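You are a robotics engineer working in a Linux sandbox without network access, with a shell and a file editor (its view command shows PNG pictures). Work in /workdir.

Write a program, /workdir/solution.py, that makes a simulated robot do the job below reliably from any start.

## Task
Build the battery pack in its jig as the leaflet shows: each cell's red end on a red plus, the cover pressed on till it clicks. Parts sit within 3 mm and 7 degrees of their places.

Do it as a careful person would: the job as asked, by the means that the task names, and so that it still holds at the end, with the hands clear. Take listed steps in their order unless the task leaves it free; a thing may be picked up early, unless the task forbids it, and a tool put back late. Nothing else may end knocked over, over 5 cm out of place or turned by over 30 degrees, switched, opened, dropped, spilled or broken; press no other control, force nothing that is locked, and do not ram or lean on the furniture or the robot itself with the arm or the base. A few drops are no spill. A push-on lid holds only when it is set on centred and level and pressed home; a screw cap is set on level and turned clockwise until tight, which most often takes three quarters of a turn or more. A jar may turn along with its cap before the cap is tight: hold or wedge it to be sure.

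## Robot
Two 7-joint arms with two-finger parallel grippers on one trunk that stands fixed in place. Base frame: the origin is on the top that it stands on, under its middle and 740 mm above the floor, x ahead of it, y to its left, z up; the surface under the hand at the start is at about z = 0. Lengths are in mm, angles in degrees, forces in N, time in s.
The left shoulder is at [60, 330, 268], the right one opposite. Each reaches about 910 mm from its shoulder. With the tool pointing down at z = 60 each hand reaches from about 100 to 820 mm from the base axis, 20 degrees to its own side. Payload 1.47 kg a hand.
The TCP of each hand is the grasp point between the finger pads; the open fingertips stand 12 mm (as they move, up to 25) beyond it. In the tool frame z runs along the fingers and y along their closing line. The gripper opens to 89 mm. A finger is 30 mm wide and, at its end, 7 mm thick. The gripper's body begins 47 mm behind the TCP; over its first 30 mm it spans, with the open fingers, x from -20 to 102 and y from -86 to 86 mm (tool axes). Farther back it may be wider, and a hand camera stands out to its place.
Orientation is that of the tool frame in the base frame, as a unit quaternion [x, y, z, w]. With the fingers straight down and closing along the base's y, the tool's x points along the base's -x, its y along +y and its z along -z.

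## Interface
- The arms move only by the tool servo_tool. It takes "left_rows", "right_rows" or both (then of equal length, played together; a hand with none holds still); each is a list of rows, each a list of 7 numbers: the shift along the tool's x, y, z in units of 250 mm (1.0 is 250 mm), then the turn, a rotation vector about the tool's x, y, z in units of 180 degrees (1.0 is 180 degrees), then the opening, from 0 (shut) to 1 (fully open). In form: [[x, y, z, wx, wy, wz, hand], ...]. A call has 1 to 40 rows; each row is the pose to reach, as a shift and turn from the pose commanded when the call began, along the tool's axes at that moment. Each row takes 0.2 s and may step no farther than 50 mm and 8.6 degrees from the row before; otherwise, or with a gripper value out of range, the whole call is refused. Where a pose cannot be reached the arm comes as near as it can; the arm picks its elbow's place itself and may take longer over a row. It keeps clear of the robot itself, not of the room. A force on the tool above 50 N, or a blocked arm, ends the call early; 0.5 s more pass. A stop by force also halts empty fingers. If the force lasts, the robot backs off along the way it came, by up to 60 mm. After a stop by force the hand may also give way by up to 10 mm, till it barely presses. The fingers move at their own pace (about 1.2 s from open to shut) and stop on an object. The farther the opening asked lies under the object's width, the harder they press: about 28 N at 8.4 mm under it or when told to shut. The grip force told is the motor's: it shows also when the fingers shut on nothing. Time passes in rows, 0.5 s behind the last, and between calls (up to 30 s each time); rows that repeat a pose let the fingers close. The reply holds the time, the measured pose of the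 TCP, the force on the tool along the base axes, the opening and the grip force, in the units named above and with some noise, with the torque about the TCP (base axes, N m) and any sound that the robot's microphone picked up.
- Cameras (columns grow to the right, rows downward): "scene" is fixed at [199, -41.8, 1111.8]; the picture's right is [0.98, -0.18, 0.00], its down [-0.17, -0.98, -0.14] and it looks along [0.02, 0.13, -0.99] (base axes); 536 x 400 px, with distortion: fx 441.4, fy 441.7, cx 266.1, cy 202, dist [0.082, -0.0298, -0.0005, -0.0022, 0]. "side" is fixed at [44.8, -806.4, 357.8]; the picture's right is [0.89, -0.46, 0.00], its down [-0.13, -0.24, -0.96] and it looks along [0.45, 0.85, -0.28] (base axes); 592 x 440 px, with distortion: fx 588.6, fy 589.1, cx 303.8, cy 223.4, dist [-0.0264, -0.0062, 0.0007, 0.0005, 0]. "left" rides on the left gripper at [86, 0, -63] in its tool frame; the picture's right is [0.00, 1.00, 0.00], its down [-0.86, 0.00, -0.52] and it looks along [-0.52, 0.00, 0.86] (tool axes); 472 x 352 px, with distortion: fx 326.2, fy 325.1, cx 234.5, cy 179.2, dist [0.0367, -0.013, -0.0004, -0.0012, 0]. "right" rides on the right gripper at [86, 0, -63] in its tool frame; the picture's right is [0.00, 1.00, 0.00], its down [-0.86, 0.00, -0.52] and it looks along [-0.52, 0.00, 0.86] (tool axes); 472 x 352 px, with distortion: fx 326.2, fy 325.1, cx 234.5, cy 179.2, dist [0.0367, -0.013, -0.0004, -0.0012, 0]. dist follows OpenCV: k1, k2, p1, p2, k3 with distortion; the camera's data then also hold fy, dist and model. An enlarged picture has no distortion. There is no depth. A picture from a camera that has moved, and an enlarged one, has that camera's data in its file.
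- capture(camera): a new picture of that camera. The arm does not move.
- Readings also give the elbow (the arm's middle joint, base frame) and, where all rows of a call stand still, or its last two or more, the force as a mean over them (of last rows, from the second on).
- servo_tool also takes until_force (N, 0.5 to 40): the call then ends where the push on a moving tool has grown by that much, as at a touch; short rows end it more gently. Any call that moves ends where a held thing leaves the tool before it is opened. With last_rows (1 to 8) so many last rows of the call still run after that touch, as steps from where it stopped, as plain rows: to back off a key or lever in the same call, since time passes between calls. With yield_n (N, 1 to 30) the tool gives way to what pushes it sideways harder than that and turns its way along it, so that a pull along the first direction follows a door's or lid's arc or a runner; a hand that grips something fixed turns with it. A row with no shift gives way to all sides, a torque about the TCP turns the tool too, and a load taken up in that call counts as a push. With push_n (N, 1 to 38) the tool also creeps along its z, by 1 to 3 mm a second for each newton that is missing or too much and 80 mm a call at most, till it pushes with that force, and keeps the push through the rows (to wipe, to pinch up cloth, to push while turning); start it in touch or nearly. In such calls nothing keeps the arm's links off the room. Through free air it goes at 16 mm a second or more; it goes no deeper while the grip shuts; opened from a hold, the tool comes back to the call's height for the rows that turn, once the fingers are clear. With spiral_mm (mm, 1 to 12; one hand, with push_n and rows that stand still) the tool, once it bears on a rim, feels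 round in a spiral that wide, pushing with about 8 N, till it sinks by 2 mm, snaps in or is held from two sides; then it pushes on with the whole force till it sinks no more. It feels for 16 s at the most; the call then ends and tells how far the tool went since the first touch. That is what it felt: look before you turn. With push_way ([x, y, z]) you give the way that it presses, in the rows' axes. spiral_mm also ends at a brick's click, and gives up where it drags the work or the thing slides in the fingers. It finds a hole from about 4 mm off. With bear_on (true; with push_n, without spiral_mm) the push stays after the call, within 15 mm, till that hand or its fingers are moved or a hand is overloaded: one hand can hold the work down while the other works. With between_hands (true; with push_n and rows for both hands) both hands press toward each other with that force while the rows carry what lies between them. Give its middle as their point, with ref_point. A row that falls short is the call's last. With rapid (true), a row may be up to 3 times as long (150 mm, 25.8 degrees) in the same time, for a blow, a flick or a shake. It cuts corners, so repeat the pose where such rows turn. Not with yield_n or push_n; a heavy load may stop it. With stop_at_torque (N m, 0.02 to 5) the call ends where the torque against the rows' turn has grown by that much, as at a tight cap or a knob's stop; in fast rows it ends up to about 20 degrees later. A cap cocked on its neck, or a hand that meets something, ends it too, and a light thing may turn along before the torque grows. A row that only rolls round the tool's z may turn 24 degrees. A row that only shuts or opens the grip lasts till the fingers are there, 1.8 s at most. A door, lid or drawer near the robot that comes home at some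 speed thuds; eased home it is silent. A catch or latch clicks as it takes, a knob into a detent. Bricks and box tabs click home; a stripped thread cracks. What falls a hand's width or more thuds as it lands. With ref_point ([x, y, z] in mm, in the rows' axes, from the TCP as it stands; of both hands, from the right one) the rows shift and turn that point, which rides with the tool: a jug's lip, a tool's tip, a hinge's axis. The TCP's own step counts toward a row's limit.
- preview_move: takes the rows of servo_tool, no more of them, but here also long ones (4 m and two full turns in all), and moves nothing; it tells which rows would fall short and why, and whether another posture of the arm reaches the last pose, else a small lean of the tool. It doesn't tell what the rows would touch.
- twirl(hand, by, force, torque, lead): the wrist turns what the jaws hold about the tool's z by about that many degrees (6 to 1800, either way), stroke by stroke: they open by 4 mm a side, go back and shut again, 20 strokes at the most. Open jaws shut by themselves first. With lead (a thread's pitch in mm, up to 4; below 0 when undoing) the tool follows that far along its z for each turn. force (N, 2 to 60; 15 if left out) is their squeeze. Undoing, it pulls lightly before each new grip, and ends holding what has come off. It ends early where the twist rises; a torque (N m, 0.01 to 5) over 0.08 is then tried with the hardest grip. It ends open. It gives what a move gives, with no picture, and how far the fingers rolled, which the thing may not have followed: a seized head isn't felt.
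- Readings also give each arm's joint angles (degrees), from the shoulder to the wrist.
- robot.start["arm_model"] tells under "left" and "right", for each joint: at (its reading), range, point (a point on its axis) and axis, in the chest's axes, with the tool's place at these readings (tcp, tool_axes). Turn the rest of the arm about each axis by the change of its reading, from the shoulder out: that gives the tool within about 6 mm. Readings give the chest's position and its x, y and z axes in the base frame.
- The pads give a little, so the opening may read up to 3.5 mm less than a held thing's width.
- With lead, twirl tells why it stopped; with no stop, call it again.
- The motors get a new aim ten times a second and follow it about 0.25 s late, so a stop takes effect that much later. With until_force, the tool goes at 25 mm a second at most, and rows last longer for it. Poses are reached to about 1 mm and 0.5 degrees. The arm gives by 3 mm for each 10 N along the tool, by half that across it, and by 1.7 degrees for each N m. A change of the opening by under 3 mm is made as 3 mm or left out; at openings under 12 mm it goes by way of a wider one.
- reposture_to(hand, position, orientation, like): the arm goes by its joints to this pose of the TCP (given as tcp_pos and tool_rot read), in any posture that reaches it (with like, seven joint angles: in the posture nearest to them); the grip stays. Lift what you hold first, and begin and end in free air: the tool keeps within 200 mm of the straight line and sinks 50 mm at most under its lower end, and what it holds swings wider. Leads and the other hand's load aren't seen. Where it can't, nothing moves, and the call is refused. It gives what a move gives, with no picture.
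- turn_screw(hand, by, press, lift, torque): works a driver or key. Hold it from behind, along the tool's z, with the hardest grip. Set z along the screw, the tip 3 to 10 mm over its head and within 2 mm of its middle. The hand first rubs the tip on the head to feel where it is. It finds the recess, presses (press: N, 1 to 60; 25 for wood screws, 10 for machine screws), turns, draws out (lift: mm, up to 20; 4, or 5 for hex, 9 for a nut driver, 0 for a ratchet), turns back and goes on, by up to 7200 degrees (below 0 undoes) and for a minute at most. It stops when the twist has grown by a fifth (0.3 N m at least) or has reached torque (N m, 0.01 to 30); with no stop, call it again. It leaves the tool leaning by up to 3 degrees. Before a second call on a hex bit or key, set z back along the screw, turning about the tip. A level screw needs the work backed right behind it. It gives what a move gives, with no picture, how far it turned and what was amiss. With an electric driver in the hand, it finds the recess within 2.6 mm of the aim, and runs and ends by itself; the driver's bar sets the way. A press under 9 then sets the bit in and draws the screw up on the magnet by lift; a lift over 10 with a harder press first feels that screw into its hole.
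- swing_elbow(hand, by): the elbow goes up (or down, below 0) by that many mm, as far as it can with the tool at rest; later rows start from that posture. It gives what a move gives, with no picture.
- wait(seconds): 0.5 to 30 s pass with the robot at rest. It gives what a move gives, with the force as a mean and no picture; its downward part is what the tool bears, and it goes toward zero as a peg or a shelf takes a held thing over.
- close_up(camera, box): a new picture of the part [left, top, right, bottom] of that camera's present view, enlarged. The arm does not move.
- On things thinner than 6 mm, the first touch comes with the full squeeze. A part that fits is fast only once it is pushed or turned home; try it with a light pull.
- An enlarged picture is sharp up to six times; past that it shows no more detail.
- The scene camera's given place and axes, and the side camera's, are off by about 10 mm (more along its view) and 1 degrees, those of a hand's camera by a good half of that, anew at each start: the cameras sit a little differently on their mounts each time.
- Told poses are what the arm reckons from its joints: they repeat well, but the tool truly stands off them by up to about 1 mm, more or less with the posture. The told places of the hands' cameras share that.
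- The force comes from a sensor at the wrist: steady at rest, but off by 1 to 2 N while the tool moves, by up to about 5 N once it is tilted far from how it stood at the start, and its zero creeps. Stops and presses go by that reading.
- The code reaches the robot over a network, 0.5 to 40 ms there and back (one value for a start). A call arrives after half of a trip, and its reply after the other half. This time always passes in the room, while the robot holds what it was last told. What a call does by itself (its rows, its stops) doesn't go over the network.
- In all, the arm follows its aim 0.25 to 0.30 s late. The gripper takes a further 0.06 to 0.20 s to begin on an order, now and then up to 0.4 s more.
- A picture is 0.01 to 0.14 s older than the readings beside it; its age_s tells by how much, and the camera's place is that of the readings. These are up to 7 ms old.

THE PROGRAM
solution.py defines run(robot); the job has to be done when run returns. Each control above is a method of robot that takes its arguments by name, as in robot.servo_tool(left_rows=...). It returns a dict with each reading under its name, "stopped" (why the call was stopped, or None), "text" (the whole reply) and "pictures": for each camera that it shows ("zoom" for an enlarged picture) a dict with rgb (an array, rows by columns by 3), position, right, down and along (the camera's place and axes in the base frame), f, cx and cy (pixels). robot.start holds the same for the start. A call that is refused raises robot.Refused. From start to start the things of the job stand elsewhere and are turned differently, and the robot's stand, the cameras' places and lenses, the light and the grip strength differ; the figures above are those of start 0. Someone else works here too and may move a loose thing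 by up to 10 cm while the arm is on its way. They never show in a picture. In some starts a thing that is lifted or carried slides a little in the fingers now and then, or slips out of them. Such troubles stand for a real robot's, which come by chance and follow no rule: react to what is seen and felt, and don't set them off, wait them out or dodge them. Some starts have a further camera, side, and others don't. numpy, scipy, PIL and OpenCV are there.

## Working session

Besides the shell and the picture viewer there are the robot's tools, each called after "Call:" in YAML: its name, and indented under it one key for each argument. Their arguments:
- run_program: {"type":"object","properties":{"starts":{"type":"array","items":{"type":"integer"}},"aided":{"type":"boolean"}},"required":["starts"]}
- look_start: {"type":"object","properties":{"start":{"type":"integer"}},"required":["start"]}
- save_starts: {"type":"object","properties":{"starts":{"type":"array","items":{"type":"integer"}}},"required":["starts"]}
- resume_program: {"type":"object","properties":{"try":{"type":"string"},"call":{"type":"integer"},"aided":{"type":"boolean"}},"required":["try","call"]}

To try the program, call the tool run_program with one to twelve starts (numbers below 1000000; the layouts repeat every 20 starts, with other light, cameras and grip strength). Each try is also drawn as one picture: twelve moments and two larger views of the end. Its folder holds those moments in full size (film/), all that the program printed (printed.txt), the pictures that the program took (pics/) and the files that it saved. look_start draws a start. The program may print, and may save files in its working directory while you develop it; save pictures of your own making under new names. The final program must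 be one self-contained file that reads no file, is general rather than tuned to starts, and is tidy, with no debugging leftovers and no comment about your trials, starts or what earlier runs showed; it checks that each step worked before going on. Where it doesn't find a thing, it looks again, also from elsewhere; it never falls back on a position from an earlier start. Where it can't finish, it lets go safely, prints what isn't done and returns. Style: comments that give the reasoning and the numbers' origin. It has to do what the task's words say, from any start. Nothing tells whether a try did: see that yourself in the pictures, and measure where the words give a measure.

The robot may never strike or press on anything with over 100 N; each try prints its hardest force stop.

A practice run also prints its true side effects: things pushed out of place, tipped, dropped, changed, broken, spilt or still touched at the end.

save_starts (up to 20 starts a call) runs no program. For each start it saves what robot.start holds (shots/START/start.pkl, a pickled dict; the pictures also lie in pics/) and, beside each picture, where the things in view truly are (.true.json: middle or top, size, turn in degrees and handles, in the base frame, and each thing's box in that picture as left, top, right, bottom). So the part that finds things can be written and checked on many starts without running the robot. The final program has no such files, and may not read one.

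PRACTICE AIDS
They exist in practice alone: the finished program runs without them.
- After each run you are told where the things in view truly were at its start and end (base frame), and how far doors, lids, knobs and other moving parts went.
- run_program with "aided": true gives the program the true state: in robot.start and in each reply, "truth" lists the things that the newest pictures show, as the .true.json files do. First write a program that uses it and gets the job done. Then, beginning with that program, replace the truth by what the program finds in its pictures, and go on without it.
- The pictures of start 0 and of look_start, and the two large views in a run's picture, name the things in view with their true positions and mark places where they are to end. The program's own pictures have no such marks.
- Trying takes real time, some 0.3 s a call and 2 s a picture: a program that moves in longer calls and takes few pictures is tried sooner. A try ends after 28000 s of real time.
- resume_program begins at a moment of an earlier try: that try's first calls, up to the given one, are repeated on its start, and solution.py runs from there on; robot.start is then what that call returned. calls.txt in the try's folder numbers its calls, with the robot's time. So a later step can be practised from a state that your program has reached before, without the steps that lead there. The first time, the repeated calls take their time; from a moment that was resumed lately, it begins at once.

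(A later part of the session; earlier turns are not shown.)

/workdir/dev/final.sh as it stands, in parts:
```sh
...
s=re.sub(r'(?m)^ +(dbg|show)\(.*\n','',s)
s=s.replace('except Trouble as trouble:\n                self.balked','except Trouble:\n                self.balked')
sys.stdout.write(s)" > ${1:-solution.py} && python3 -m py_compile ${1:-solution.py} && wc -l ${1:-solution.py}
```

```bash
cd /workdir && sed -n 1,420p solution.py
```

```text
"""Builds the battery pack in its jig, in the leaflet's order.

Three cells, the two cells between them, two contact strips, the circuit board, the
release button, the cover.  The right arm does all of it with its own camera: the bench
stands in a corner, where the left arm has no room for its elbow.

Each part is found by its colour and outline, gripped, measured again in the hand, lowered
under a force limit, and then looked at in its seat from two sides.  A part that slips out
or has been moved is searched for and taken up from where it lies.

Lengths are in mm, angles in degrees, forces in N; a pose is a 4 x 4 matrix.  The sizes and
colours of the parts, the jig and the hand are measured in enlarged pictures, the sizes to
about 0.3 mm.
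"""
import functools
import itertools
import math
from collections import namedtuple

import cv2
import numpy as np
from scipy.optimize import least_squares
from scipy.spatial import ConvexHull
from scipy.spatial.transform import Rotation


class Trouble(Exception):
    """A step went wrong, but may be tried again."""


# ----------------------------------------------------------------------------- geometry

def rot(axis, degrees):
    """Rotation matrix about 'x', 'y' or 'z'."""
    c, s = math.cos(math.radians(degrees)), math.sin(math.radians(degrees))
    return np.array({'x': [[1, 0, 0], [0, c, -s], [0, s, c]],
                     'y': [[c, 0, s], [0, 1, 0], [-s, 0, c]],
                     'z': [[c, -s, 0], [s, c, 0], [0, 0, 1]]}[axis], float)


def pose(place=(0, 0, 0), turn=None):
    matrix = np.eye(4)
    matrix[:3, 3] = place
    if turn is not None:
        matrix[:3, :3] = turn
    return matrix


def inverse(matrix):
    return pose(-matrix[:3, :3].T @ matrix[:3, 3], matrix[:3, :3].T)


def carried(matrix, points):
    return np.asarray(points, float) @ matrix[:3, :3].T + matrix[:3, 3]


def raised(matrix, height):
    return pose((0, 0, height)) @ matrix


def nudge(six):
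    """Pose from a shift and a rotation vector."""
    return pose(six[:3], Rotation.from_rotvec(six[3:], degrees=True).as_matrix())


def six_of(matrix):
    return np.r_[matrix[:3, 3], Rotation.from_matrix(matrix[:3, :3]).as_rotvec(degrees=True)]


def apart(first, second):
    """Distance and angle between two poses."""
    six = six_of(inverse(first) @ second)
    return np.linalg.norm(six[:3]), np.linalg.norm(six[3:])


def bearing(vector):
    return math.degrees(math.atan2(vector[1], vector[0]))


def heading(matrix):
    return bearing(matrix[:, 0])


def slant(matrix):
    """Angle between a pose's z axis and the vertical."""
    return math.degrees(math.acos(min(1.0, abs(matrix[2, 2]))))


def wrap(degrees):
    return (degrees + 180) % 360 - 180


def unit(vector):
    return vector / np.linalg.norm(vector)


def best_first(options):
    """Sorts tuples by the cost that each begins with."""
    return sorted(options, key=lambda option: option[0])


def corners(low, high):
    return np.array(list(itertools.product(*zip(low, high))), float)


def bounds(points):
    return points.min(axis=0), points.max(axis=0)


def downward(yaw, pitch=0.0):
    """Tool turn with the fingers down and the camera looking toward the heading yaw;
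    a pitch swings fingers and camera further that way."""
    return rot('z', yaw) @ rot('y', -pitch) @ np.diag([-1.0, 1.0, -1.0])


# ---------------------------------------------------------------------------------- arm

FULL_OPENING = 89.0


def tip_reach(opening):
    """How far the fingertips stand beyond the TCP.  They swing on links of 55 mm, from the
    stated 12 mm when open to the stated 25 mm with the links parallel to the tool."""
    return 25.2 - 55 + math.sqrt(55 ** 2 - ((opening - 18) / 2) ** 2)


def finger_boxes(opening):
    """Pads, their backing bars and the links, as (low, high) in the tool frame."""
    tip, half = tip_reach(opening), opening / 2
    boxes = []
    for x, inner, outer, back, front in ((16, 0, 6.2, 40, 0), (8, 6, 12.5, 40, 7), (14, 2, 20, 60, 36)):
        boxes.append(((-x, half + inner, tip - back), (x, half + outer, tip - front)))
        boxes.append(((-x, -half - outer, tip - back), (x, -half - inner, tip - front)))
    return boxes


def hand_boxes(opening):
    """The gripper with its camera and the wrist, as (low, high) in the tool frame."""
    half = opening / 2
    return finger_boxes(opening) + [
        ((-10, -half - 42, -77), (10, half + 42, -50)),    # outer links
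        ((-22, -50, -150), (22, 50, -47)),                 # body
        ((20, -22, -125), (102, 22, -47)),                 # camera
        ((-60, -16, -125), (-20, 16, -85)),                # the far end of its bracket
        ((-45, -45, -270), (45, 45, -150))]                # wrist


class Kinematics:
    """Closed form for this arm: three joints meet in the shoulder, two in the wrist, and
    the last axis stands beside the wrist.  The link sizes come from the robot's model."""

    def __init__(self, start, side):
        model = start['arm_model'][side]
        chest = pose(start['chest position'], np.array(start['chest axes']).T)
        moved, points, axes = chest, [], []
        for angle, point, axis in zip(model['at'], model['point'], model['axis']):
            points.append(carried(moved, point))
            axes.append(moved[:3, :3] @ axis)
            to_zero = nudge(np.r_[0, 0, 0, -angle * unit(np.array(axis))])
            moved = moved @ pose(point) @ to_zero @ inverse(pose(point))
        self.shoulder = points[0]
        self.upper, self.fore = points[3] - points[0], points[4] - points[3]
        self.hand = carried(moved, model['tcp']) - points[4]
        self.signs = np.array([np.sign(axis[2 - k % 2]) for k, axis in enumerate(axes)])
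        self.limits = np.array(model['range'])
        self.tool = np.diag([-1.0, -1.0, 1.0])      # the tool's axes with all joints at zero

    def forward(self, joints):
        """Tool pose, elbow and wrist."""
        q = joints * self.signs
        turn = rot('z', q[0]) @ rot('y', q[1]) @ rot('z', q[2])
        elbow = self.shoulder + turn @ self.upper
        turn = turn @ rot('y', q[3])
        wrist = elbow + turn @ self.fore
        turn = turn @ rot('z', q[4]) @ rot('y', q[5])
        return pose(wrist + turn @ self.hand, turn @ rot('z', q[6]) @ self.tool), elbow, wrist

    def postures(self, tool):
        """Joint angles that reach a tool pose, for every 4 degrees of the last joint."""
        def frame(first, second):
            normal = unit(np.cross(first, second))
            return np.c_[unit(first), normal, np.cross(unit(first), normal)]

        def angle(sine, cosine):
            return math.degrees(math.atan2(sine, cosine))

        a, b = np.linalg.norm(self.upper), np.linalg.norm(self.fore)
        straight = angle(*self.upper[::2]) - angle(*self.fore[::2])
        outward = self.tool.T @ tool[:3, :3].T @ np.r_[tool[:2, 3] - self.shoulder[:2], 0]
        flat = -angle(outward[1], outward[0])      # puts the whole arm into one upright plane
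        found = []
        for q7 in np.arange(flat % 4 - 176, 176, 4):
            wrist_turn = tool[:3, :3] @ self.tool @ rot('z', -q7)
            span = tool[:3, 3] - wrist_turn @ self.hand - self.shoulder
            bend = (span @ span - a * a - b * b) / (2 * a * b)
            if abs(bend) > 1:
                continue
            q4 = straight + math.degrees(math.acos(bend))
            own_span, own_axis = self.upper + rot('y', q4) @ self.fore, rot('y', q4)[:, 2]
            # The forearm's axis lies on a cone about the span, and square to joint 6.
            along, hinge = unit(span), wrist_turn[:, 1]
            cone = own_axis @ unit(own_span)
            across = hinge - (hinge @ along) * along
            share = -cone * (hinge @ along) / (math.sqrt(1 - cone ** 2) * np.linalg.norm(across) + 1e-9)
            if abs(share) > 1:
                continue
            for sign in (1, -1):
                aside = share * unit(across) + sign * math.sqrt(1 - share ** 2) * np.cross(along, unit(across))
                turn = frame(along, aside) @ frame(own_span, own_axis).T
                rest = (turn @ rot('y', q4)).T @ wrist_turn
                q5, q6 = angle(-rest[0, 1], rest[1, 1]), angle(-rest[2, 0], rest[2, 2])
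                q1, q3 = angle(turn[1, 2], turn[0, 2]), angle(turn[2, 1], -turn[2, 0])
                q2 = angle(math.hypot(turn[0, 2], turn[1, 2]), turn[2, 2])
                for shoulder in ((q1, q2, q3), (wrap(q1 + 180), -q2, wrap(q3 + 180))):
                    joints = np.array([*shoulder, q4, q5, q6, q7]) * self.signs
                    if self.margins(joints).min() > 2:
                        found.append(joints)
        return found

    def margins(self, joints):
        return np.minimum(joints - self.limits[:, 0], self.limits[:, 1] - joints)


class Arm:
    """One arm: keeps the commanded pose, from which the rows of a call are counted."""

    def __init__(self, robot, side):
        self.robot, self.side = robot, side
        self.kinematics = Kinematics(robot.start, side)
        self.held_width, self.clicked = None, False
        self.read(robot.start)
        self.aim, self.aim_opening = self.tool, FULL_OPENING

    def read(self, reply):
        side = self.side
        self.reply = reply
        self.tool = pose(reply[side + '_tcp_pos'], Rotation.from_quat(reply[side + '_tool_rot']).as_matrix())
        self.joints = np.array(reply[side + '_joint angles'], float)
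        self.force = np.array(reply[side + '_force'], float)
        self.opening = float(reply[side + '_gripper_width'])
        self.clicked |= any(sound in str(reply.get('heard')) for sound in ('snap', 'click'))

    def row(self, goal):
        six = six_of(inverse(self.aim) @ goal) / (250, 250, 250, 180, 180, 180)
        return [*six.tolist(), self.aim_opening / FULL_OPENING]

    def rows_to(self, goal, step):
        six = six_of(inverse(self.aim) @ goal)
        count = math.ceil(max(1, np.linalg.norm(six[:3]) / step, np.linalg.norm(six[3:]) / 8))      # 8.6 are allowed
        return [self.row(self.aim @ nudge(six * k / count)) for k in range(1, count + 1)]

    def servo(self, rows, **options):
        self.read(self.robot.servo_tool(**{self.side + '_rows': rows}, **options))
        self.check_load()

    def check_load(self):
        """Fingers that shut on by themselves have lost what they held; the thinnest part has 2.4 mm."""
        if self.held_width and (self.opening < self.held_width - 1.6 or 'left the tool' in self.reply['text']):
            self.aim, self.held_width = self.tool, None
            raise Trouble('it slipped out of the fingers')

    def line(self, goal, step=30.0, until=None):
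        """Straight move, step mm a row; until is the push that ends it.  True on arrival."""
        origin = self.aim
        step = max(step, apart(origin, goal)[0] / 39)      # a call has 40 rows at most
        self.servo(self.rows_to(goal, step), **({'until_force': until} if until else {}))
        distance, angle = apart(self.tool, goal)
        stopped = self.reply['stopped'] or ''
        if not stopped and distance < 3 and angle < 2:      # thrice the arm's stated scatter
            self.aim = goal
            return True
        self.aim = self.tool
        if "on the row's line" in stopped:      # the robot's own aim stays on that line
            way = six_of(inverse(origin) @ goal)
            got = six_of(inverse(origin) @ self.tool)[:3] @ way[:3] / max(way[:3] @ way[:3], 1e-6)
            self.aim = origin @ nudge(way * got)
        return False

    def can_reach(self, goal):
        """Asks the robot whether a straight move would be cut short by a limit or its own body."""
        reply = self.robot.preview_move(**{self.side + '_rows': self.rows_to(goal, 20)})
        return 'would fall short' not in reply['text']

    def set_opening(self, opening):
        self.aim_opening, self.held_width = float(np.clip(opening, 0, FULL_OPENING)), None
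        self.servo([self.row(self.aim)])

    def jump(self, joints):
        """Moves along the straight line in joint space.  False if the robot refuses."""
        goal = self.kinematics.forward(joints)[0]
        try:
            self.read(self.robot.reposture_to(
                hand=self.side, position=goal[:3, 3].tolist(), like=joints.tolist(),
                orientation=Rotation.from_matrix(goal[:3, :3]).as_quat().tolist()))
        except self.robot.Refused:
            return False
        self.aim = goal
        self.check_load()
        if self.reply['stopped']:
            self.aim = self.tool
            raise Trouble('the move was stopped: ' + self.reply['stopped'])
        return True

    def glide(self, joints):
        """The same way at 75 mm/s, so that a load which slips out is not flung.  False if it falls short."""
        def tools(count):
            return [self.kinematics.forward(q)[0] for q in np.linspace(self.joints, joints, count + 1)]

        strides = np.array([apart(*pair) for pair in itertools.pairwise(tools(20))]).max(axis=0) * 20
        path = tools(math.ceil(max(strides / (15, 7))) + 1)[1:]
        for first in range(0, len(path), 24):      # under half a turn a call
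            self.servo([self.row(tool) for tool in path[first:first + 24]])
            self.aim = path[first:first + 24][-1]
            if self.reply['stopped']:
                self.aim = self.tool
                raise Trouble('the move was stopped: ' + self.reply['stopped'])
            if apart(self.tool, self.aim)[0] > 5:
                self.aim = self.tool
                return False
        return True

    def rest(self, seconds=0.5):
        self.read(self.robot.wait(seconds=seconds))
        self.check_load()



# ----------------------------------------------------------------------------- pictures

def ramp(value, low, high):
    return np.clip((value - low) / (high - low), 0, 1)


# Colours go by the shares of red, green and blue after balancing on the leaflet's paper,
# so shade does not matter, and by light: brightness as a multiple of the bench's.
# Each ramp lies midway between the thing and its neighbours:
#   bench .285 .33 .385    wood  .42 .34 .24    strip .46 .40 .14, in glare .40 .37 .23
#   cell  .23  .48 .29     board .26 .43 .31    cover .23 .38 .39, in glare .30 .35 .35
#   red   .60  .21 .19
COLOURS = {
    'red': lambda r, g, b, light: ramp(r - g, .13, .27),
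    'green': lambda r, g, b, light: np.minimum(ramp(g - b, .0, .06), ramp(g - r, .0, .10)),
    'teal': lambda r, g, b, light: np.minimum.reduce(
        [ramp(g, .336, .358), ramp(b - r, .0, .04), ramp(b - g, -.06, -.03)]),
    'yellow': lambda r, g, b, light: np.minimum.reduce(
        [ramp(g - b, .11, .15), ramp((g - b) / np.maximum(r - b, .01), .63, .73), ramp(r - g, -.08, -.02)]),
    'wood': lambda r, g, b, light: np.minimum(ramp(r - b, .06, .12), ramp(r - g, .2, .15)),
    'bench': lambda r, g, b, light: np.minimum(ramp(b - r, .04, .06), ramp(g, .35, .34)),
    'white': lambda r, g, b, light: np.minimum.reduce(
        [ramp(light, 1.1, 1.4), ramp(r - g, -.035, -.02), ramp(r - b, .12, .09)]),
    'dark': lambda r, g, b, light: ramp(light, .65, .4),
}


class View:
    """A picture of the hand camera, with the tool pose and the opening it was taken at."""

    def __init__(self, picture, eye):
        self.eye, self.rgb = eye, picture['rgb']
        self.tool, self.opening = eye.arm.tool, eye.arm.opening
        self.lens = np.array([[picture['f'], 0, picture['cx']],
                              [0, picture.get('fy', picture['f']), picture['cy']], [0, 0, 1]], float)
        self.distortion = np.array(picture.get('dist', np.zeros(5)), float)
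        self.size = np.array(self.rgb.shape[1::-1])
        self.colours, self.layers = {}, {}

    @property
    def camera(self):
        return self.tool @ self.eye.mount

    def project(self, points):
        seen = carried(inverse(self.camera), points)
        x, y = (seen[:, :2] / np.maximum(seen[:, 2:], 1)).T
        k1, k2, p1, p2, _ = self.distortion
        square = np.minimum(x * x + y * y, 1.2)      # the lens model holds only within the picture
        swell = 1 + k1 * square + k2 * square ** 2
        bent = np.c_[x * swell + 2 * p1 * x * y + p2 * (square + 2 * x * x),
                     y * swell + 2 * p2 * x * y + p1 * (square + 2 * y * y)]
        return bent * self.lens.diagonal()[:2] + self.lens[:2, 2]

    def at_height(self, pixels, height):
        """Where the rays through these pixels meet a level plane."""
        flat = cv2.undistortPoints(np.array(pixels, float).reshape(-1, 1, 2), self.lens, self.distortion)[:, 0]
        camera = self.camera
        rays = np.c_[flat, np.ones(len(flat))] @ camera[:3, :3].T
        return camera[:3, 3] + rays * (height - camera[2, 3]) / rays[:, 2:]

    def scale(self, points):
        """Pixels to the millimetre at these points."""
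        return self.lens[0, 0] / np.maximum(carried(inverse(self.camera), points)[:, 2], 1)

    def shows(self, points, margin=3):
        """Which points lie in the picture and not behind a finger."""
        pixels = self.project(points)
        shown = ((pixels > margin) & (pixels < self.size - 1 - margin)).all(axis=1)
        origin = self.eye.mount[:3, 3]
        rays = carried(inverse(self.tool), points) - origin + 1e-9
        for box in finger_boxes(self.opening - .5):
            hits = (np.array(box)[:, None] - origin) / rays
            enter, leave = hits.min(axis=0).max(axis=1), hits.max(axis=0).min(axis=1)
            shown &= (enter > leave) | (enter > 1)
        return shown

    def colour(self, names):
        """How much each pixel looks like one of the named colours, from 0 to 1."""
        if names not in self.colours:
            rgb = cv2.GaussianBlur(self.rgb.astype(np.float32), (0, 0), 0.7) * self.eye.gains
            total = rgb.sum(axis=2) + 15      # pulls the noisy hue of near black toward grey
            shares = (rgb.transpose(2, 0, 1) + 5) / total
            bench = total[COLOURS['bench'](*shares, 1) > .5]
            level = np.median(bench) if bench.size > total.size / 20 else 300      # usual exposure
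            scores = [COLOURS[name](*shares, total / level) for name in names.split()]
            self.colours[names] = np.minimum(sum(scores), 1).astype(np.float32)
        return self.colours[names]

    def sample(self, image, pixels):
        pixels = np.atleast_3d(np.asarray(pixels, np.float32).T).T
        return cv2.remap(image, pixels[..., 0], pixels[..., 1], cv2.INTER_LINEAR, borderMode=cv2.BORDER_REPLICATE)

    def drawn(self, solids):
```

```bash
cd /workdir && sed -i "s/^s=s.replace('except Trouble as trouble/s=re.sub(r'(?m)^ +self.force = .*\\\\n','',s)\ns=s.replace('except Trouble as trouble/" dev/final.sh && cat dev/final.sh && dev/final.sh && grep -n "\.force\b" solution.py; sed -n 420,900p solution.py
```

```text
#!/bin/bash
# the final program: the source without its debugging lines
cd /workdir && cat src/*.py | python3 -c "
import sys,re
s=sys.stdin.read()
s=re.sub(r'        for view in views:\n +show\(.*\n','',s)
s=re.sub(r'(?m)^ +(dbg|show)\(.*\n','',s)
s=re.sub(r'(?m)^ +self.force = .*\n','',s)
s=s.replace('except Trouble as trouble:\n                self.balked','except Trouble:\n                self.balked')
sys.stdout.write(s)" > ${1:-solution.py} && python3 -m py_compile ${1:-solution.py} && wc -l ${1:-solution.py}
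1713 solution.py
        """Mask of convex solids given by their corners in the base frame."""
        mask = np.zeros(self.size[::-1], np.uint8)
        for solid in solids:
            hull = cv2.convexHull(np.int32(np.clip(self.project(solid), -3000, 3000) * 16))
            cv2.fillConvexPoly(mask, hull, 1, shift=4)
        return mask > 0

    def hidden(self):
        """Mask of the fingers and of the leaflets, whose pictures show the parts too."""
        ahead = [wedge[carried(inverse(self.camera), wedge)[:, 2] > 30] for wedge in self.eye.leaflets]
        fingers = [carried(self.tool, corners(*box)) for box in finger_boxes(self.opening)]
        return self.drawn(fingers + [points for points in ahead if len(points)])

    def blobs(self, mask, height):
        """The patches of a mask: each with its middle on a level plane and its area in mm2."""
        _, labels, stats, middles = cv2.connectedComponentsWithStats(mask.astype(np.uint8))
        for label in np.flatnonzero(stats[1:, cv2.CC_STAT_AREA] >= 12) + 1:
            middle = self.at_height(middles[label], height)
            yield labels == label, middle[0], stats[label, cv2.CC_STAT_AREA] / self.scale(middle)[0] ** 2


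class Eye:
    """The hand camera: its true place on the tool and its colour balance."""

    def __init__(self, robot, arm):
        self.robot, self.arm = robot, arm
        picture = robot.start['pictures'][arm.side]
        axes = Rotation.from_matrix(np.array([picture[name] for name in ('right', 'down', 'along')]).T)
        self.told_mount = inverse(arm.tool) @ pose(picture['position'], axes.as_matrix())
        self.mount, self.gains = self.told_mount, np.ones(3, np.float32)
        self.leaflets = []          # as clouds of points
        self.jig = None, 0.0        # the shell's rim, and the height to which it is filled
        self.packed = []            # the parts that are in, each with its pose
        self.whole = View(picture, self)

    def look(self, points=None, margin=8):
        """A picture, enlarged on these points and a margin in mm if they are given."""
        self.arm.rest()      # a picture lags the readings, so the arm has to stand
        if points is None:
            picture = self.robot.capture(camera=self.arm.side)['pictures'][self.arm.side]
        else:
            self.whole.tool = self.arm.tool
            pixels, size = self.whole.project(points), self.whole.size
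            rim = margin * self.whole.scale(points).max()
            low, high = np.clip([pixels.min(axis=0) - rim, pixels.max(axis=0) + rim], 0, size)
            half = size / 2 * max(((high - low) / size).max(), 1 / 6)      # sharp up to six times
            middle = np.clip((low + high) / 2, half, size - half)
            box = [int(edge) for edge in np.r_[middle - half, middle + half]]
            picture = self.robot.close_up(camera=self.arm.side, box=box)['pictures']['zoom']
        return View(picture, self)

    def balance(self, views):
        """The brightest fiftieth of the bench's pictures is the leaflet's white paper."""
        pixels = np.vstack([view.rgb.reshape(-1, 3) for view in views])
        pixels = pixels[pixels.max(axis=1) < 250]
        darkest = pixels.min(axis=1)
        white = np.median(pixels[darkest >= np.percentile(darkest, 98)], axis=0)
        self.gains = np.float32(white.mean() / white)


# -------------------------------------------------------------------------------- parts

def slab(half_x, half_y, heights, radius=0.0, x=0.0):
    """Corners of a level block with rounded upright edges."""
    arc = [(half_x - radius + radius * math.cos(a), half_y - radius + radius * math.sin(a))
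           for a in np.linspace(0, math.pi / 2, 4 if radius else 1)]
    return np.array([(x + u * sx, v * sy, z) for u, v in arc for sx in (1, -1) for sy in (1, -1) for z in heights])


def barrel(rings):
    """Corners of a round body along y, from (y, radius) pairs."""
    return np.array([(radius * math.cos(a), y, radius * math.sin(a))
                     for y, radius in rings for a in np.linspace(0, 2 * math.pi, 32, endpoint=False)])


def lattice(low, high, spacing):
    """Points that fill a box."""
    axes = [np.linspace(a, b, 1 + math.ceil((b - a) / spacing)) for a, b in zip(low, high)]
    return np.stack(np.meshgrid(*axes), axis=-1).reshape(-1, 3)


def filling(solid, spacing):
    """Points that fill a convex solid."""
    points, faces = lattice(*bounds(solid), spacing), ConvexHull(solid).equations
    return np.vstack([solid, points[(points @ faces[:, :3].T + faces[:, 3]).max(axis=1) < .3]])


class Part:
    """A kind of part.  Its solids are convex and make up its outline; the patch, of another
    colour, tells its ends apart; rests are the poses it may lie in, apart from its heading,
    the usual one first."""

    def __init__(self, name, colour, solids, rests, patch=None, patch_colour=None):
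        self.name, self.colour, self.solids, self.rests = name, colour, solids, rests
        self.patches, self.patch_colour = [] if patch is None else [patch], patch_colour
        self.outlined = solids + self.patches * (patch_colour == 'white')      # only white is told sharply
        self.low, self.high = bounds(np.vstack(solids + self.patches))
        self.middle, self.long_axis = (self.low + self.high) / 2, np.argmax(self.high - self.low)
        self.box = corners(self.low, self.high)
        spacing = 3 if min(self.high - self.low) < 30 else 5      # both finer than a fingertip
        self.bulk = np.vstack([filling(solid, spacing) for solid in solids + self.patches])


CELL = Part('cell', 'green red', [barrel([(-32.5, 8.6), (-31.7, 9.3), (31.7, 9.3), (32.5, 8.6)])],
            rests=[pose((0, 0, 15.3)), pose((0, 0, 9.3))],      # in the rack, on the bench
            patch=barrel([(18.8, 9.3), (32.5, 9.3)]), patch_colour='red')
STRIP = Part('contact strip', 'yellow', [slab(53, 1.2, (0, 19)), slab(13, 1.2, (18, 32))],
             rests=[pose((0, 0, 4)), pose((0, 16, 1.6), rot('x', 90))])      # in the stand, flat
BOARD = Part('circuit board', 'green', [slab(61.7, 28, (0, 2))], rests=[pose()],
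             patch=slab(15, 17, (2, 13), x=23.5), patch_colour='white')
BUTTON = Part('release button', 'red', [np.vstack([slab(6, 13, (0, 42)), slab(3, 10, (46,))])],
              rests=[pose(), pose((-23, 0, 6), rot('y', 90)), pose((0, 23, 13), rot('x', 90))])
COVER = Part('cover', 'teal', [np.vstack([slab(76, 43.5, (0, 27), 5), slab(73, 40.5, (30,), 4)]),
                               slab(48, 23.2, (30, 42), x=8)],
             rests=[pose()], patch=slab(8, 15.2, (29.8, 30), x=-60.4), patch_colour='dark red')


def covers(points, point, margin=0):
    """Whether a point lies over or under the solid that these points span."""
    hull = cv2.convexHull(np.float32(points[:, :2]))
    return cv2.pointPolygonTest(hull, (float(point[0]), float(point[1])), True) > -margin


def sunk(part, place, view):
    """The height below which a part is hidden by what it stands in."""
    rim, level = view.eye.jig
    if rim is not None and covers(rim, carried(place, part.middle)):
        return level
    return 14.0 if part is STRIP and slant(place) < 30 else -np.inf      # the rails of the stand


def outline(part, place, view):
    """Points, 2 mm apart, on the visible border of the part's colour, and for each the
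    direction in the picture that leads out of it."""
    shapes = part.outlined
    flats = [np.float32(view.project(carried(place, shape))) for shape in shapes]
    hulls = [cv2.convexHull(flat, returnPoints=False)[:, 0] for flat in flats]
    points, normals = [], []
    for k, (shape, flat, hull) in enumerate(zip(shapes, flats, hulls)):
        inward = k == len(part.solids)
        for a, b in zip(hull, np.roll(hull, -1)):
            count = max(1, round(np.linalg.norm(shape[b] - shape[a]) / 2))
            edge = shape[a] + np.outer((np.arange(count) + .5) / count, shape[b] - shape[a])
            normal = unit(np.array([flat[b, 1] - flat[a, 1], flat[a, 0] - flat[b, 0]]) + 1e-9)
            for point, pixel in zip(edge, view.project(carried(place, edge)) + normal):
                if inward == any(cv2.pointPolygonTest(flats[other][hulls[other]], tuple(pixel), False) > 0
                                 for other in range(len(shapes)) if other != k):
                    points.append(point)
                    normals.append(-normal if inward else normal)
    points, normals = np.array(points), np.array(normals)
    placed = carried(place, points)
    shown = view.shows(placed) & (placed[:, 2] > sunk(part, place, view))
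    behind = np.float32(packed_kin(part, view, 0).any(axis=2))      # no border shows against its own colour
    shown &= view.sample(behind, view.project(placed) + 2 * normals)[0] < .5
    return points[shown], normals[shown]


def edges(part, place, view, reach):
    """Searches across the outline, reach mm either way, for where the part's colour ends.
    Gives the points, their normals, the pixels found and whether an edge was there."""
    points, normals = outline(part, place, view)
    if not len(points):
        return points, normals, normals, np.zeros(0, bool)
    pixels = view.project(carried(place, points))
    scale = view.scale(carried(place, [part.middle]))[0]
    span, width = max(4, round(2 * reach * scale)), max(4, round(1.4 * scale))      # in half pixels
    steps = np.arange(-span - width + .5, span + width) / 2
    profiles = view.sample(view.colour(part.colour), pixels[:, None] + steps[:, None] * normals[:, None])
    sums = np.pad(profiles.cumsum(axis=1), ((0, 0), (1, 0)))
    falls = (2 * sums[:, width:-width] - sums[:, :-2 * width] - sums[:, 2 * width:]) / width
    shifts = np.arange(-span, span + 1)
    best = (falls * (1 - .3 * (shifts / span) ** 2)).argmax(axis=1)
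    pixels = pixels + shifts[best][:, None] / 2 * normals
    # Blur carries a hue outward onto dark ground, so the edge is put where the plain
    # colour is midway between its two sides, 3 pixels off.
    steps = np.arange(-7.5, 8) / 2
    for _ in range(2):
        across = view.sample(np.float32(view.rgb), pixels[:, None] + steps[:, None] * normals[:, None])
        inner, outer = across[:, :3].mean(axis=1, keepdims=True), across[:, -3:].mean(axis=1, keepdims=True)
        share = ((across - outer) * (inner - outer)).sum(axis=2) / (((inner - outer) ** 2).sum(axis=2) + 1)
        pixels = pixels + np.clip((np.clip(share, 0, 1) - .5).sum(axis=1) / 2, -1, 1)[:, None] * normals
    return points, normals, pixels, falls.max(axis=1) > .3


def fit(part, views, guess, spread, frame=None, reaches=(6, 4, 2, 1.2, 1.2)):
    """Moves a part's outline onto its edges in the pictures.  spread says how far the guess
    may be off along and about the axes of frame (the base if none).  Gives the pose and
    the share of the outline that then lies on an edge."""
    frame = pose(carried(guess, part.middle)) if frame is None else frame
    local = inverse(frame) @ guess
    six, spread = np.zeros(6), np.array(spread, float)

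    def misses(values, found):
        place = frame @ nudge(values) @ local
        return np.concatenate([((view.project(carried(place, points)) - pixels) * normals).sum(axis=1)
                               / view.scale(carried(place, points))
                               for view, (points, normals, pixels, _) in zip(views, found)])

    for reach in reaches:
        found = [edges(part, frame @ nudge(six) @ local, view, reach) for view in views]
        there = np.concatenate([entry[3] for entry in found])
        if there.sum() < 6:
            return guess, 0.0
        for _ in range(3):
            miss = misses(six, found)
            slopes = np.array([misses(six + step, found) - miss for step in np.eye(6) * .05]).T / .05
            # An edge is good to about 0.3 mm; neighbouring points err together.
            weights = there / (1 + (miss / (reach / 3)) ** 2) ** 2 / .3 ** 2 / max(1, there.sum() / 40)
            normal = slopes.T @ (slopes * weights[:, None]) + np.diag(spread ** -2)
            six -= np.linalg.solve(normal, slopes.T @ (weights * miss) + six / spread ** 2)
    place = frame @ nudge(six) @ local
    near = max(.4 * reaches[-1], 1 / views[0].scale(carried(place, [part.middle]))[0])
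    return place, (there & (abs(misses(six, found)) < near)).mean()


def grown(mask, pixels):
    return cv2.dilate(np.uint8(mask), np.ones((1 + 2 * round(pixels),) * 2)) > 0


def stencils(part, place, view):
    """Where a picture would show the part's plain colour, its patch, and 4 mm around it."""
    least = (-np.inf, -np.inf, sunk(part, place, view))
    body, patch = (view.drawn([np.maximum(carried(place, shape), least) for shape in shapes])
                   for shapes in (part.solids, part.patches))
    whole = body | patch
    return np.dstack([body & ~patch, patch, grown(whole, 4 * view.scale(carried(place, [part.middle]))[0]) & ~whole])


def packed_kin(part, view, margin):
    """Where the packed parts of this kind show their plain colour and their patch, and margin mm around."""
    if (part, margin) not in view.layers:
        known = np.zeros((*view.size[::-1], 2), bool)
        for place in (place for kind, place in view.eye.packed if kind is part):
            known |= grown(stencils(part, place, view)[..., :2], margin * view.scale(place[None, :3, 3])[0])
        view.layers[part, margin] = known
    return view.layers[part, margin]


def evidence(part, view):
    """How well each pixel suits each of the three stencils.  A hidden one suits half, and so
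    does a colour that a packed part of the same kind would show there anyway."""
    if part not in view.layers:
        own, known = view.colour(part.colour), packed_kin(part, view, 1.5)
        marked = view.colour(part.patch_colour) if part.patches else 0 * own
        layers = np.dstack([own - marked * (part is CELL), marked, 1 - own])      # a cell's colour includes its red
        layers[..., 2] += (layers[..., :2] * known).sum(axis=2)
        layers[..., :2] *= 1 - .45 * known
        layers[view.hidden] = .5
        view.layers[part] = layers
    return view.layers[part]


def likeness(part, place, view):
    """How much a picture looks like the part at this place, up to 1.  A missing patch or more
    of its colour all round makes it something else; what is out of sight counts half."""
    plain, patch, clear = (cv2.mean(evidence(part, view), mask)[k] if mask.any() else .5
                           for k, mask in enumerate(cv2.split(stencils(part, place, view).view(np.uint8))))
    seen = view.shows(carried(place, part.box)).mean()
    return plain * (.3 + .7 * patch if part.patches else 1) * (.3 + .7 * clear) * (.6 + .4 * seen)


def match(part, rest, view, layers, blob, slack):
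    """The pose, lying like rest, whose stencils suit a blob best: tried every 10 degrees, with
    its middle up to slack pixels outside the blob."""
    x, y, width, height = np.add(cv2.boundingRect(np.uint8(blob)), (-slack, -slack, 2 * slack, 2 * slack))
    middle, pixel = carried(rest, part.middle), np.array([x + width // 2, y + height // 2])
    ground, best = view.at_height(pixel, middle[2])[0], (-1, None)
    for yaw in range(0, 360, 10):
        turned = pose(turn=rot('z', yaw)) @ pose(-middle) @ rest
        masks = stencils(part, pose(ground) @ turned, view)
        left, top, across, down = cv2.boundingRect(np.uint8(masks.any(axis=2)))
        if not across:
            continue
        kernel = masks[top:top + down, left:left + across]
        kernel = np.float32(kernel * (1, .5, .7) / (kernel.sum(axis=(0, 1)) + 1))
        corner = np.array([x + left, y + top]) - pixel
        window = cv2.warpAffine(layers, np.c_[np.eye(2), -corner], (width + across - 1, height + down - 1),
                                flags=cv2.INTER_NEAREST, borderValue=(.5, .5, .5))
        _, score, _, (u, v) = cv2.minMaxLoc(cv2.matchTemplate(window, kernel, cv2.TM_CCORR))
        if score > best[0]:
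            best = score, pose(view.at_height((x + u, y + v), middle[2])[0]) @ turned
    return best[1]


def sightings(part, view):
    """Poses in which a picture shows this kind of part, each with a score up to 1.  Parts that
    touch make one blob, so each find is rubbed out and the rest is searched again."""
    layers, sides, found = evidence(part, view).copy(), np.sort(part.high - part.low), []
    mask = cv2.morphologyEx(np.uint8(layers[..., 2] < .5), cv2.MORPH_CLOSE, np.ones((5, 5)))      # labels, discs
    blobs, rim = list(view.blobs(mask, 10)), view.eye.jig[0]
    while blobs:
        blob, middle, area = blobs.pop()
        if not max(120, .25 * sides[0] * sides[1]) < area < 10 * sides[1] * sides[2]:
            continue
        rests, slack = part.rests[:1] if part is CELL else part.rests, 0
        if rim is not None and covers(rim, middle, 10):      # in the shell or on the pack, and only part of it may show
            rests = [raised(rest, height) for rest in rests for height in (7, 26)]
            slack = round(20 * view.scale([middle])[0])
        tries = []
        for rest in rests:
            place, support = fit(part, [view], match(part, rest, view, layers, blob, slack),
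                                 (10, 10, .05, .05, .05, 8), reaches=(6, 4, 3, 2))
            tries.append((likeness(part, place, view) * (.7 + .3 * support), place))
        score, place = max(tries, key=lambda entry: entry[0])
        explained = stencils(part, place, view)[..., :2].any(axis=2)
        if score > .3 and (explained & blob).sum() > .4 * min(explained.sum(), blob.sum()):
            found += tries
            layers[explained] = 0, 0, 1
            blobs += view.blobs(cv2.morphologyEx(np.uint8(blob & ~explained), cv2.MORPH_OPEN, np.ones((5, 5))), 10)
    return found


def levelled(part, place):
    """A cell looks the same however it has rolled: its pose with the x axis level."""
    if part is not CELL:
        return place
    across = unit(np.cross(place[:3, 1], (0, 0, 1)))
    return pose(place[:3, 3], np.c_[across, place[:3, 1], np.cross(across, place[:3, 1])])


def twins(part, place):
    """The poses in which a part looks the same."""
    return [place, place @ pose(turn=rot('z', 180))] if part in (STRIP, BUTTON) else [place]


def alike(part, first, second, distance, angle):
    """Whether two poses of a part agree within a distance and an angle."""
    middle = pose(part.middle)
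    return any(np.less(apart(levelled(part, twin) @ middle, second @ middle), (distance, angle)).all()
               for twin in twins(part, first))


def climb(part, views, place):
    """Shifts and tilts a pose in shrinking steps for as long as the pictures look more like it."""
    middle, best = pose(part.middle), sum(likeness(part, place, view) for view in views)
    steps = np.diag([6, 6, 6, 20, 0 if part is CELL else 20, 20])
    for size in (1, 1, .5, .5, .25):
        for step in np.vstack([steps, -steps]) * size:
            moved = place @ middle @ nudge(step) @ inverse(middle)
            score = sum(likeness(part, moved, view) for view in views)
            if score > best + .002:
                best, place = score, moved
    return levelled(part, place)


def settle(part, views, guess, thorough=False):
    """A part's score and whole pose from pictures of two sides.  It may lie on something, so it
    is first tried at other heights along the line of sight, and if thorough, tilted too."""
    def rated(place, support):
        bottom, rim = min(carried(place, np.vstack(part.solids)), key=lambda point: point[2]), views[0].eye.jig[0]
        floor = FLOOR if rim is not None and covers(rim, bottom) else 0
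        possible = ramp(bottom[2] - floor, -14, 0)      # nothing lies under the bench or the floor
        return np.mean([likeness(part, place, view) for view in views]) * (.5 + .5 * support) * possible, place

    middle = pose(part.middle)
    rays = [view.camera[:3, 3] - carried(guess, part.middle) for view in views[:1 + thorough]]
    heights = (0, -6, 6, -12, 12, -18, 18, 24, 30, 36) if len(views) > 1 else (0,)
    rolls = range(0, 360, 20) if thorough and part is STRIP else (0,)      # a strip may lean at any angle
    tries = (pose(ray / ray[2] * height) @ guess @ middle @ pose(turn=rot('x', roll)) @ inverse(middle)
             for ray in rays for height in heights for roll in rolls)
    place = max(tries, key=lambda place: np.prod([likeness(part, place, view) + .1 for view in views])
                - .002 * abs((place @ middle - guess @ middle)[2, 3]))
    if thorough:
        place = climb(part, views, place)
    spread = (6, 6, 6, 10, .01 if part is CELL else 10, 8)
    place, support = fit(part, views, place, spread, place @ middle, reaches=(8, 6, 4, 3, 2.5, 2.5))
    score, place = rated(levelled(part, place), support)
    centre = carried(place, part.middle)
    for rest in (twin for rest in part.rests for twin in twins(part, rest)):
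        # A pose within the fit's scatter of a rest is that rest, unless it then looks worse.
        turn, usual = place[:3, :3] @ rest[:3, :3].T, carried(rest, part.middle)
        if turn[2, 2] > math.cos(math.radians(5)) and abs(centre[2] - usual[2]) < 2.9:
            flat = pose((*centre[:2], usual[2]), rot('z', heading(turn))) @ pose(-usual) @ rest
            resting = rated(*fit(part, views, flat, (3, 3, .05, .05, .05, 5), reaches=(3, 2.5, 2.5)))
            if resting[0] > score - .06:
                return resting
    return score, place


# ---------------------------------------------------------------------------------- jig

# The shell's frame lies on the bench under its middle: x points away from the button's
# pocket, y toward the side with three plus marks.
BAYS = 9.1 + 22.3 * np.arange(-2, 3)
FLOOR = 10.1
MARKS = np.array([(x, y, FLOOR) for x in BAYS for y in (24.2, -24.2)])
PLUSES = MARKS[[0, 3, 4, 7, 8]]
RIM = slab(76, 40, (24.5,))
SHELL_BULK = np.vstack(
    [lattice((-91, -57, 6), (91, 57, 6), 5), lattice((-74, -38, 19.5), (74, 38, 19.5), 4)]        # plate, dividers
    + [lattice((50, 20, 14), (89, 56, 14), 4) * (x, y, 1) for x in (-1, 1) for y in (-1, 1)]      # the jig's corners
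    + [lattice((-75, y, z), (75, y, z), 3) * (1, side, 1)                                         # rim and walls
       for y, z in ((38.4, 24.5), (40.5, 24.5), (43.5, 18)) for side in (-1, 1)]
    + [lattice((x, -39, 24.5), (x, 39, 24.5), 3) for x in (-74, 74)]
    + [lattice((x - 4, y - 4, 30.5), (x + 4, y + 4, 30.5), 4) for x in (-48.8, 67) for y in (-20, 20)]      # posts
    + [[(x, -20.1, 36.8) for x in (-48.8, 67)], lattice((-69, -15, 26.8), (-53, 15, 26.8), 4)])   # pins, pocket

# The rack around one cell and the stand around one strip, from the bench under that part.
HOLDERS = {CELL: np.vstack([lattice((-21, -40, 6), (21, 40, 6), 4), lattice((-11, -28, 9), (11, 28, 9), 4)]),
           STRIP: np.vstack([lattice((-62, -12, 4), (62, 12, 4), 4), lattice((-45, -7.7, 14), (45, 7.7, 14), 4)])}


def find_shell(view):
    """The shell's pose from the zigzag of its five red squares (16 mm wide), or None.
    The leaflet's picture of it has another size and no wood around it."""
    red = cv2.morphologyEx(np.uint8(view.colour('red') > .4), cv2.MORPH_CLOSE, np.ones((5, 5)))
    spots = np.array([middle for _, middle, area in view.blobs(red, FLOOR) if 90 < area < 400])
    for first, last in itertools.permutations(spots, 2):
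        if abs(np.linalg.norm(last - first) - (BAYS[4] - BAYS[0])) < 9:
            turn = rot('z', bearing(last - first))
            shell = pose((first + last) / 2 - turn @ PLUSES[2], turn)
            misses = np.linalg.norm(carried(shell, PLUSES)[:, None] - spots, axis=2).min(axis=1)
            plate = view.project(carried(shell, [(x, y, 7) for x in (-60, -20, 20, 60) for y in (-51, 51)]))
            if misses.max() < 6 and view.sample(view.colour('wood'), plate).mean() > .3:
                return shell
    return None


def find_marks(view):
    """The white plus and minus marks in a picture: their places in the shell and their pixels."""
    shell = find_shell(view)
    if shell is None:
        return []
    rgb = cv2.GaussianBlur(view.rgb.astype(np.float32), (0, 0), 0.7)
    pale = rgb[..., 1:].min(axis=2)      # low on red, on grey and on black
    inside = view.drawn([carried(shell, slab(57, 35, (FLOOR,), x=BAYS[2]))])
    brightest = np.percentile(pale[inside], 99)
    bars = carried(shell, np.vstack([MARKS + (x, y, 0) for x in (-8, 8) for y in (-8, 8)]))
    whole = view.shows(bars).reshape(4, -1).all(axis=0)
    found = []
    for blob, middle, area in view.blobs(pale > .72 * brightest, FLOOR):
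        distances = np.linalg.norm(carried(shell, MARKS) - middle, axis=1)
        k = distances.argmin()
        if whole[k] and distances[k] < 10 and 15 < area < 60:      # a minus has 27 mm2, a plus 48
            found.append((MARKS[k], np.argwhere(blob).mean(axis=0)[::-1]))
    return found


def calibrate(eye, views, shell):
    """Finds the shell and the camera's true mount together, from the marks in several views.
    Gives the shell's pose and the distance in mm within which four fifths of the marks then lie."""
    found = [(view, *map(np.array, zip(*marks))) for view in views if (marks := find_marks(view))]
    if len(found) < 3:
        raise Trouble('too few marks of the shell were seen')

    def misses(values):
        eye.mount = eye.told_mount @ nudge(values[:6])
        place = shell @ pose((*values[6:8], 0), rot('z', values[8]))
        # As angles, in mm at 150 mm, since the arm's own errors grow with the distance.
        gaps = [(view.project(carried(place, marks)) - pixels) / view.lens[0, 0] * 150 for view, marks, pixels in found]
        # The mount is stated to be off by about 6 mm and 0.6 degrees; a mark is good to 0.2 mm.
        return np.r_[np.concatenate(gaps).ravel(), values[:6] / (6, 6, 6, .6, .6, .6) * .2]

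    values = least_squares(misses, np.zeros(9), loss='soft_l1', f_scale=.4).x
    scatter = np.percentile(abs(misses(values)[:-6]), 80)      # a glint may pass for a mark
    shell = shell @ pose((*values[6:8], 0), rot('z', values[8]))
    return shell, scatter


# --------------------------------------------------------------------------------- room

def gap(cloud, tool, boxes):
    """Least distance from a cloud of points to boxes that ride on the tool."""
    local = carried(inverse(tool), cloud)
    local = local[np.linalg.norm(local, axis=1) < 320]
    if not len(local):
        return 50.0
    return min(np.linalg.norm(local - np.clip(local, low, high), axis=1).min() for low, high in boxes)


def lowest(tool, boxes):
    return carried(tool, np.vstack([corners(*box) for box in boxes]))[:, 2].min()


class Room:
    """The tall things that the hand has to keep clear of, and moves between them."""

    def __init__(self, arm, shoulders):
        self.arm, self.shoulders = arm, shoulders
        # The right arm's column, the left one with its arm on top, their flanges, and the mast.
```

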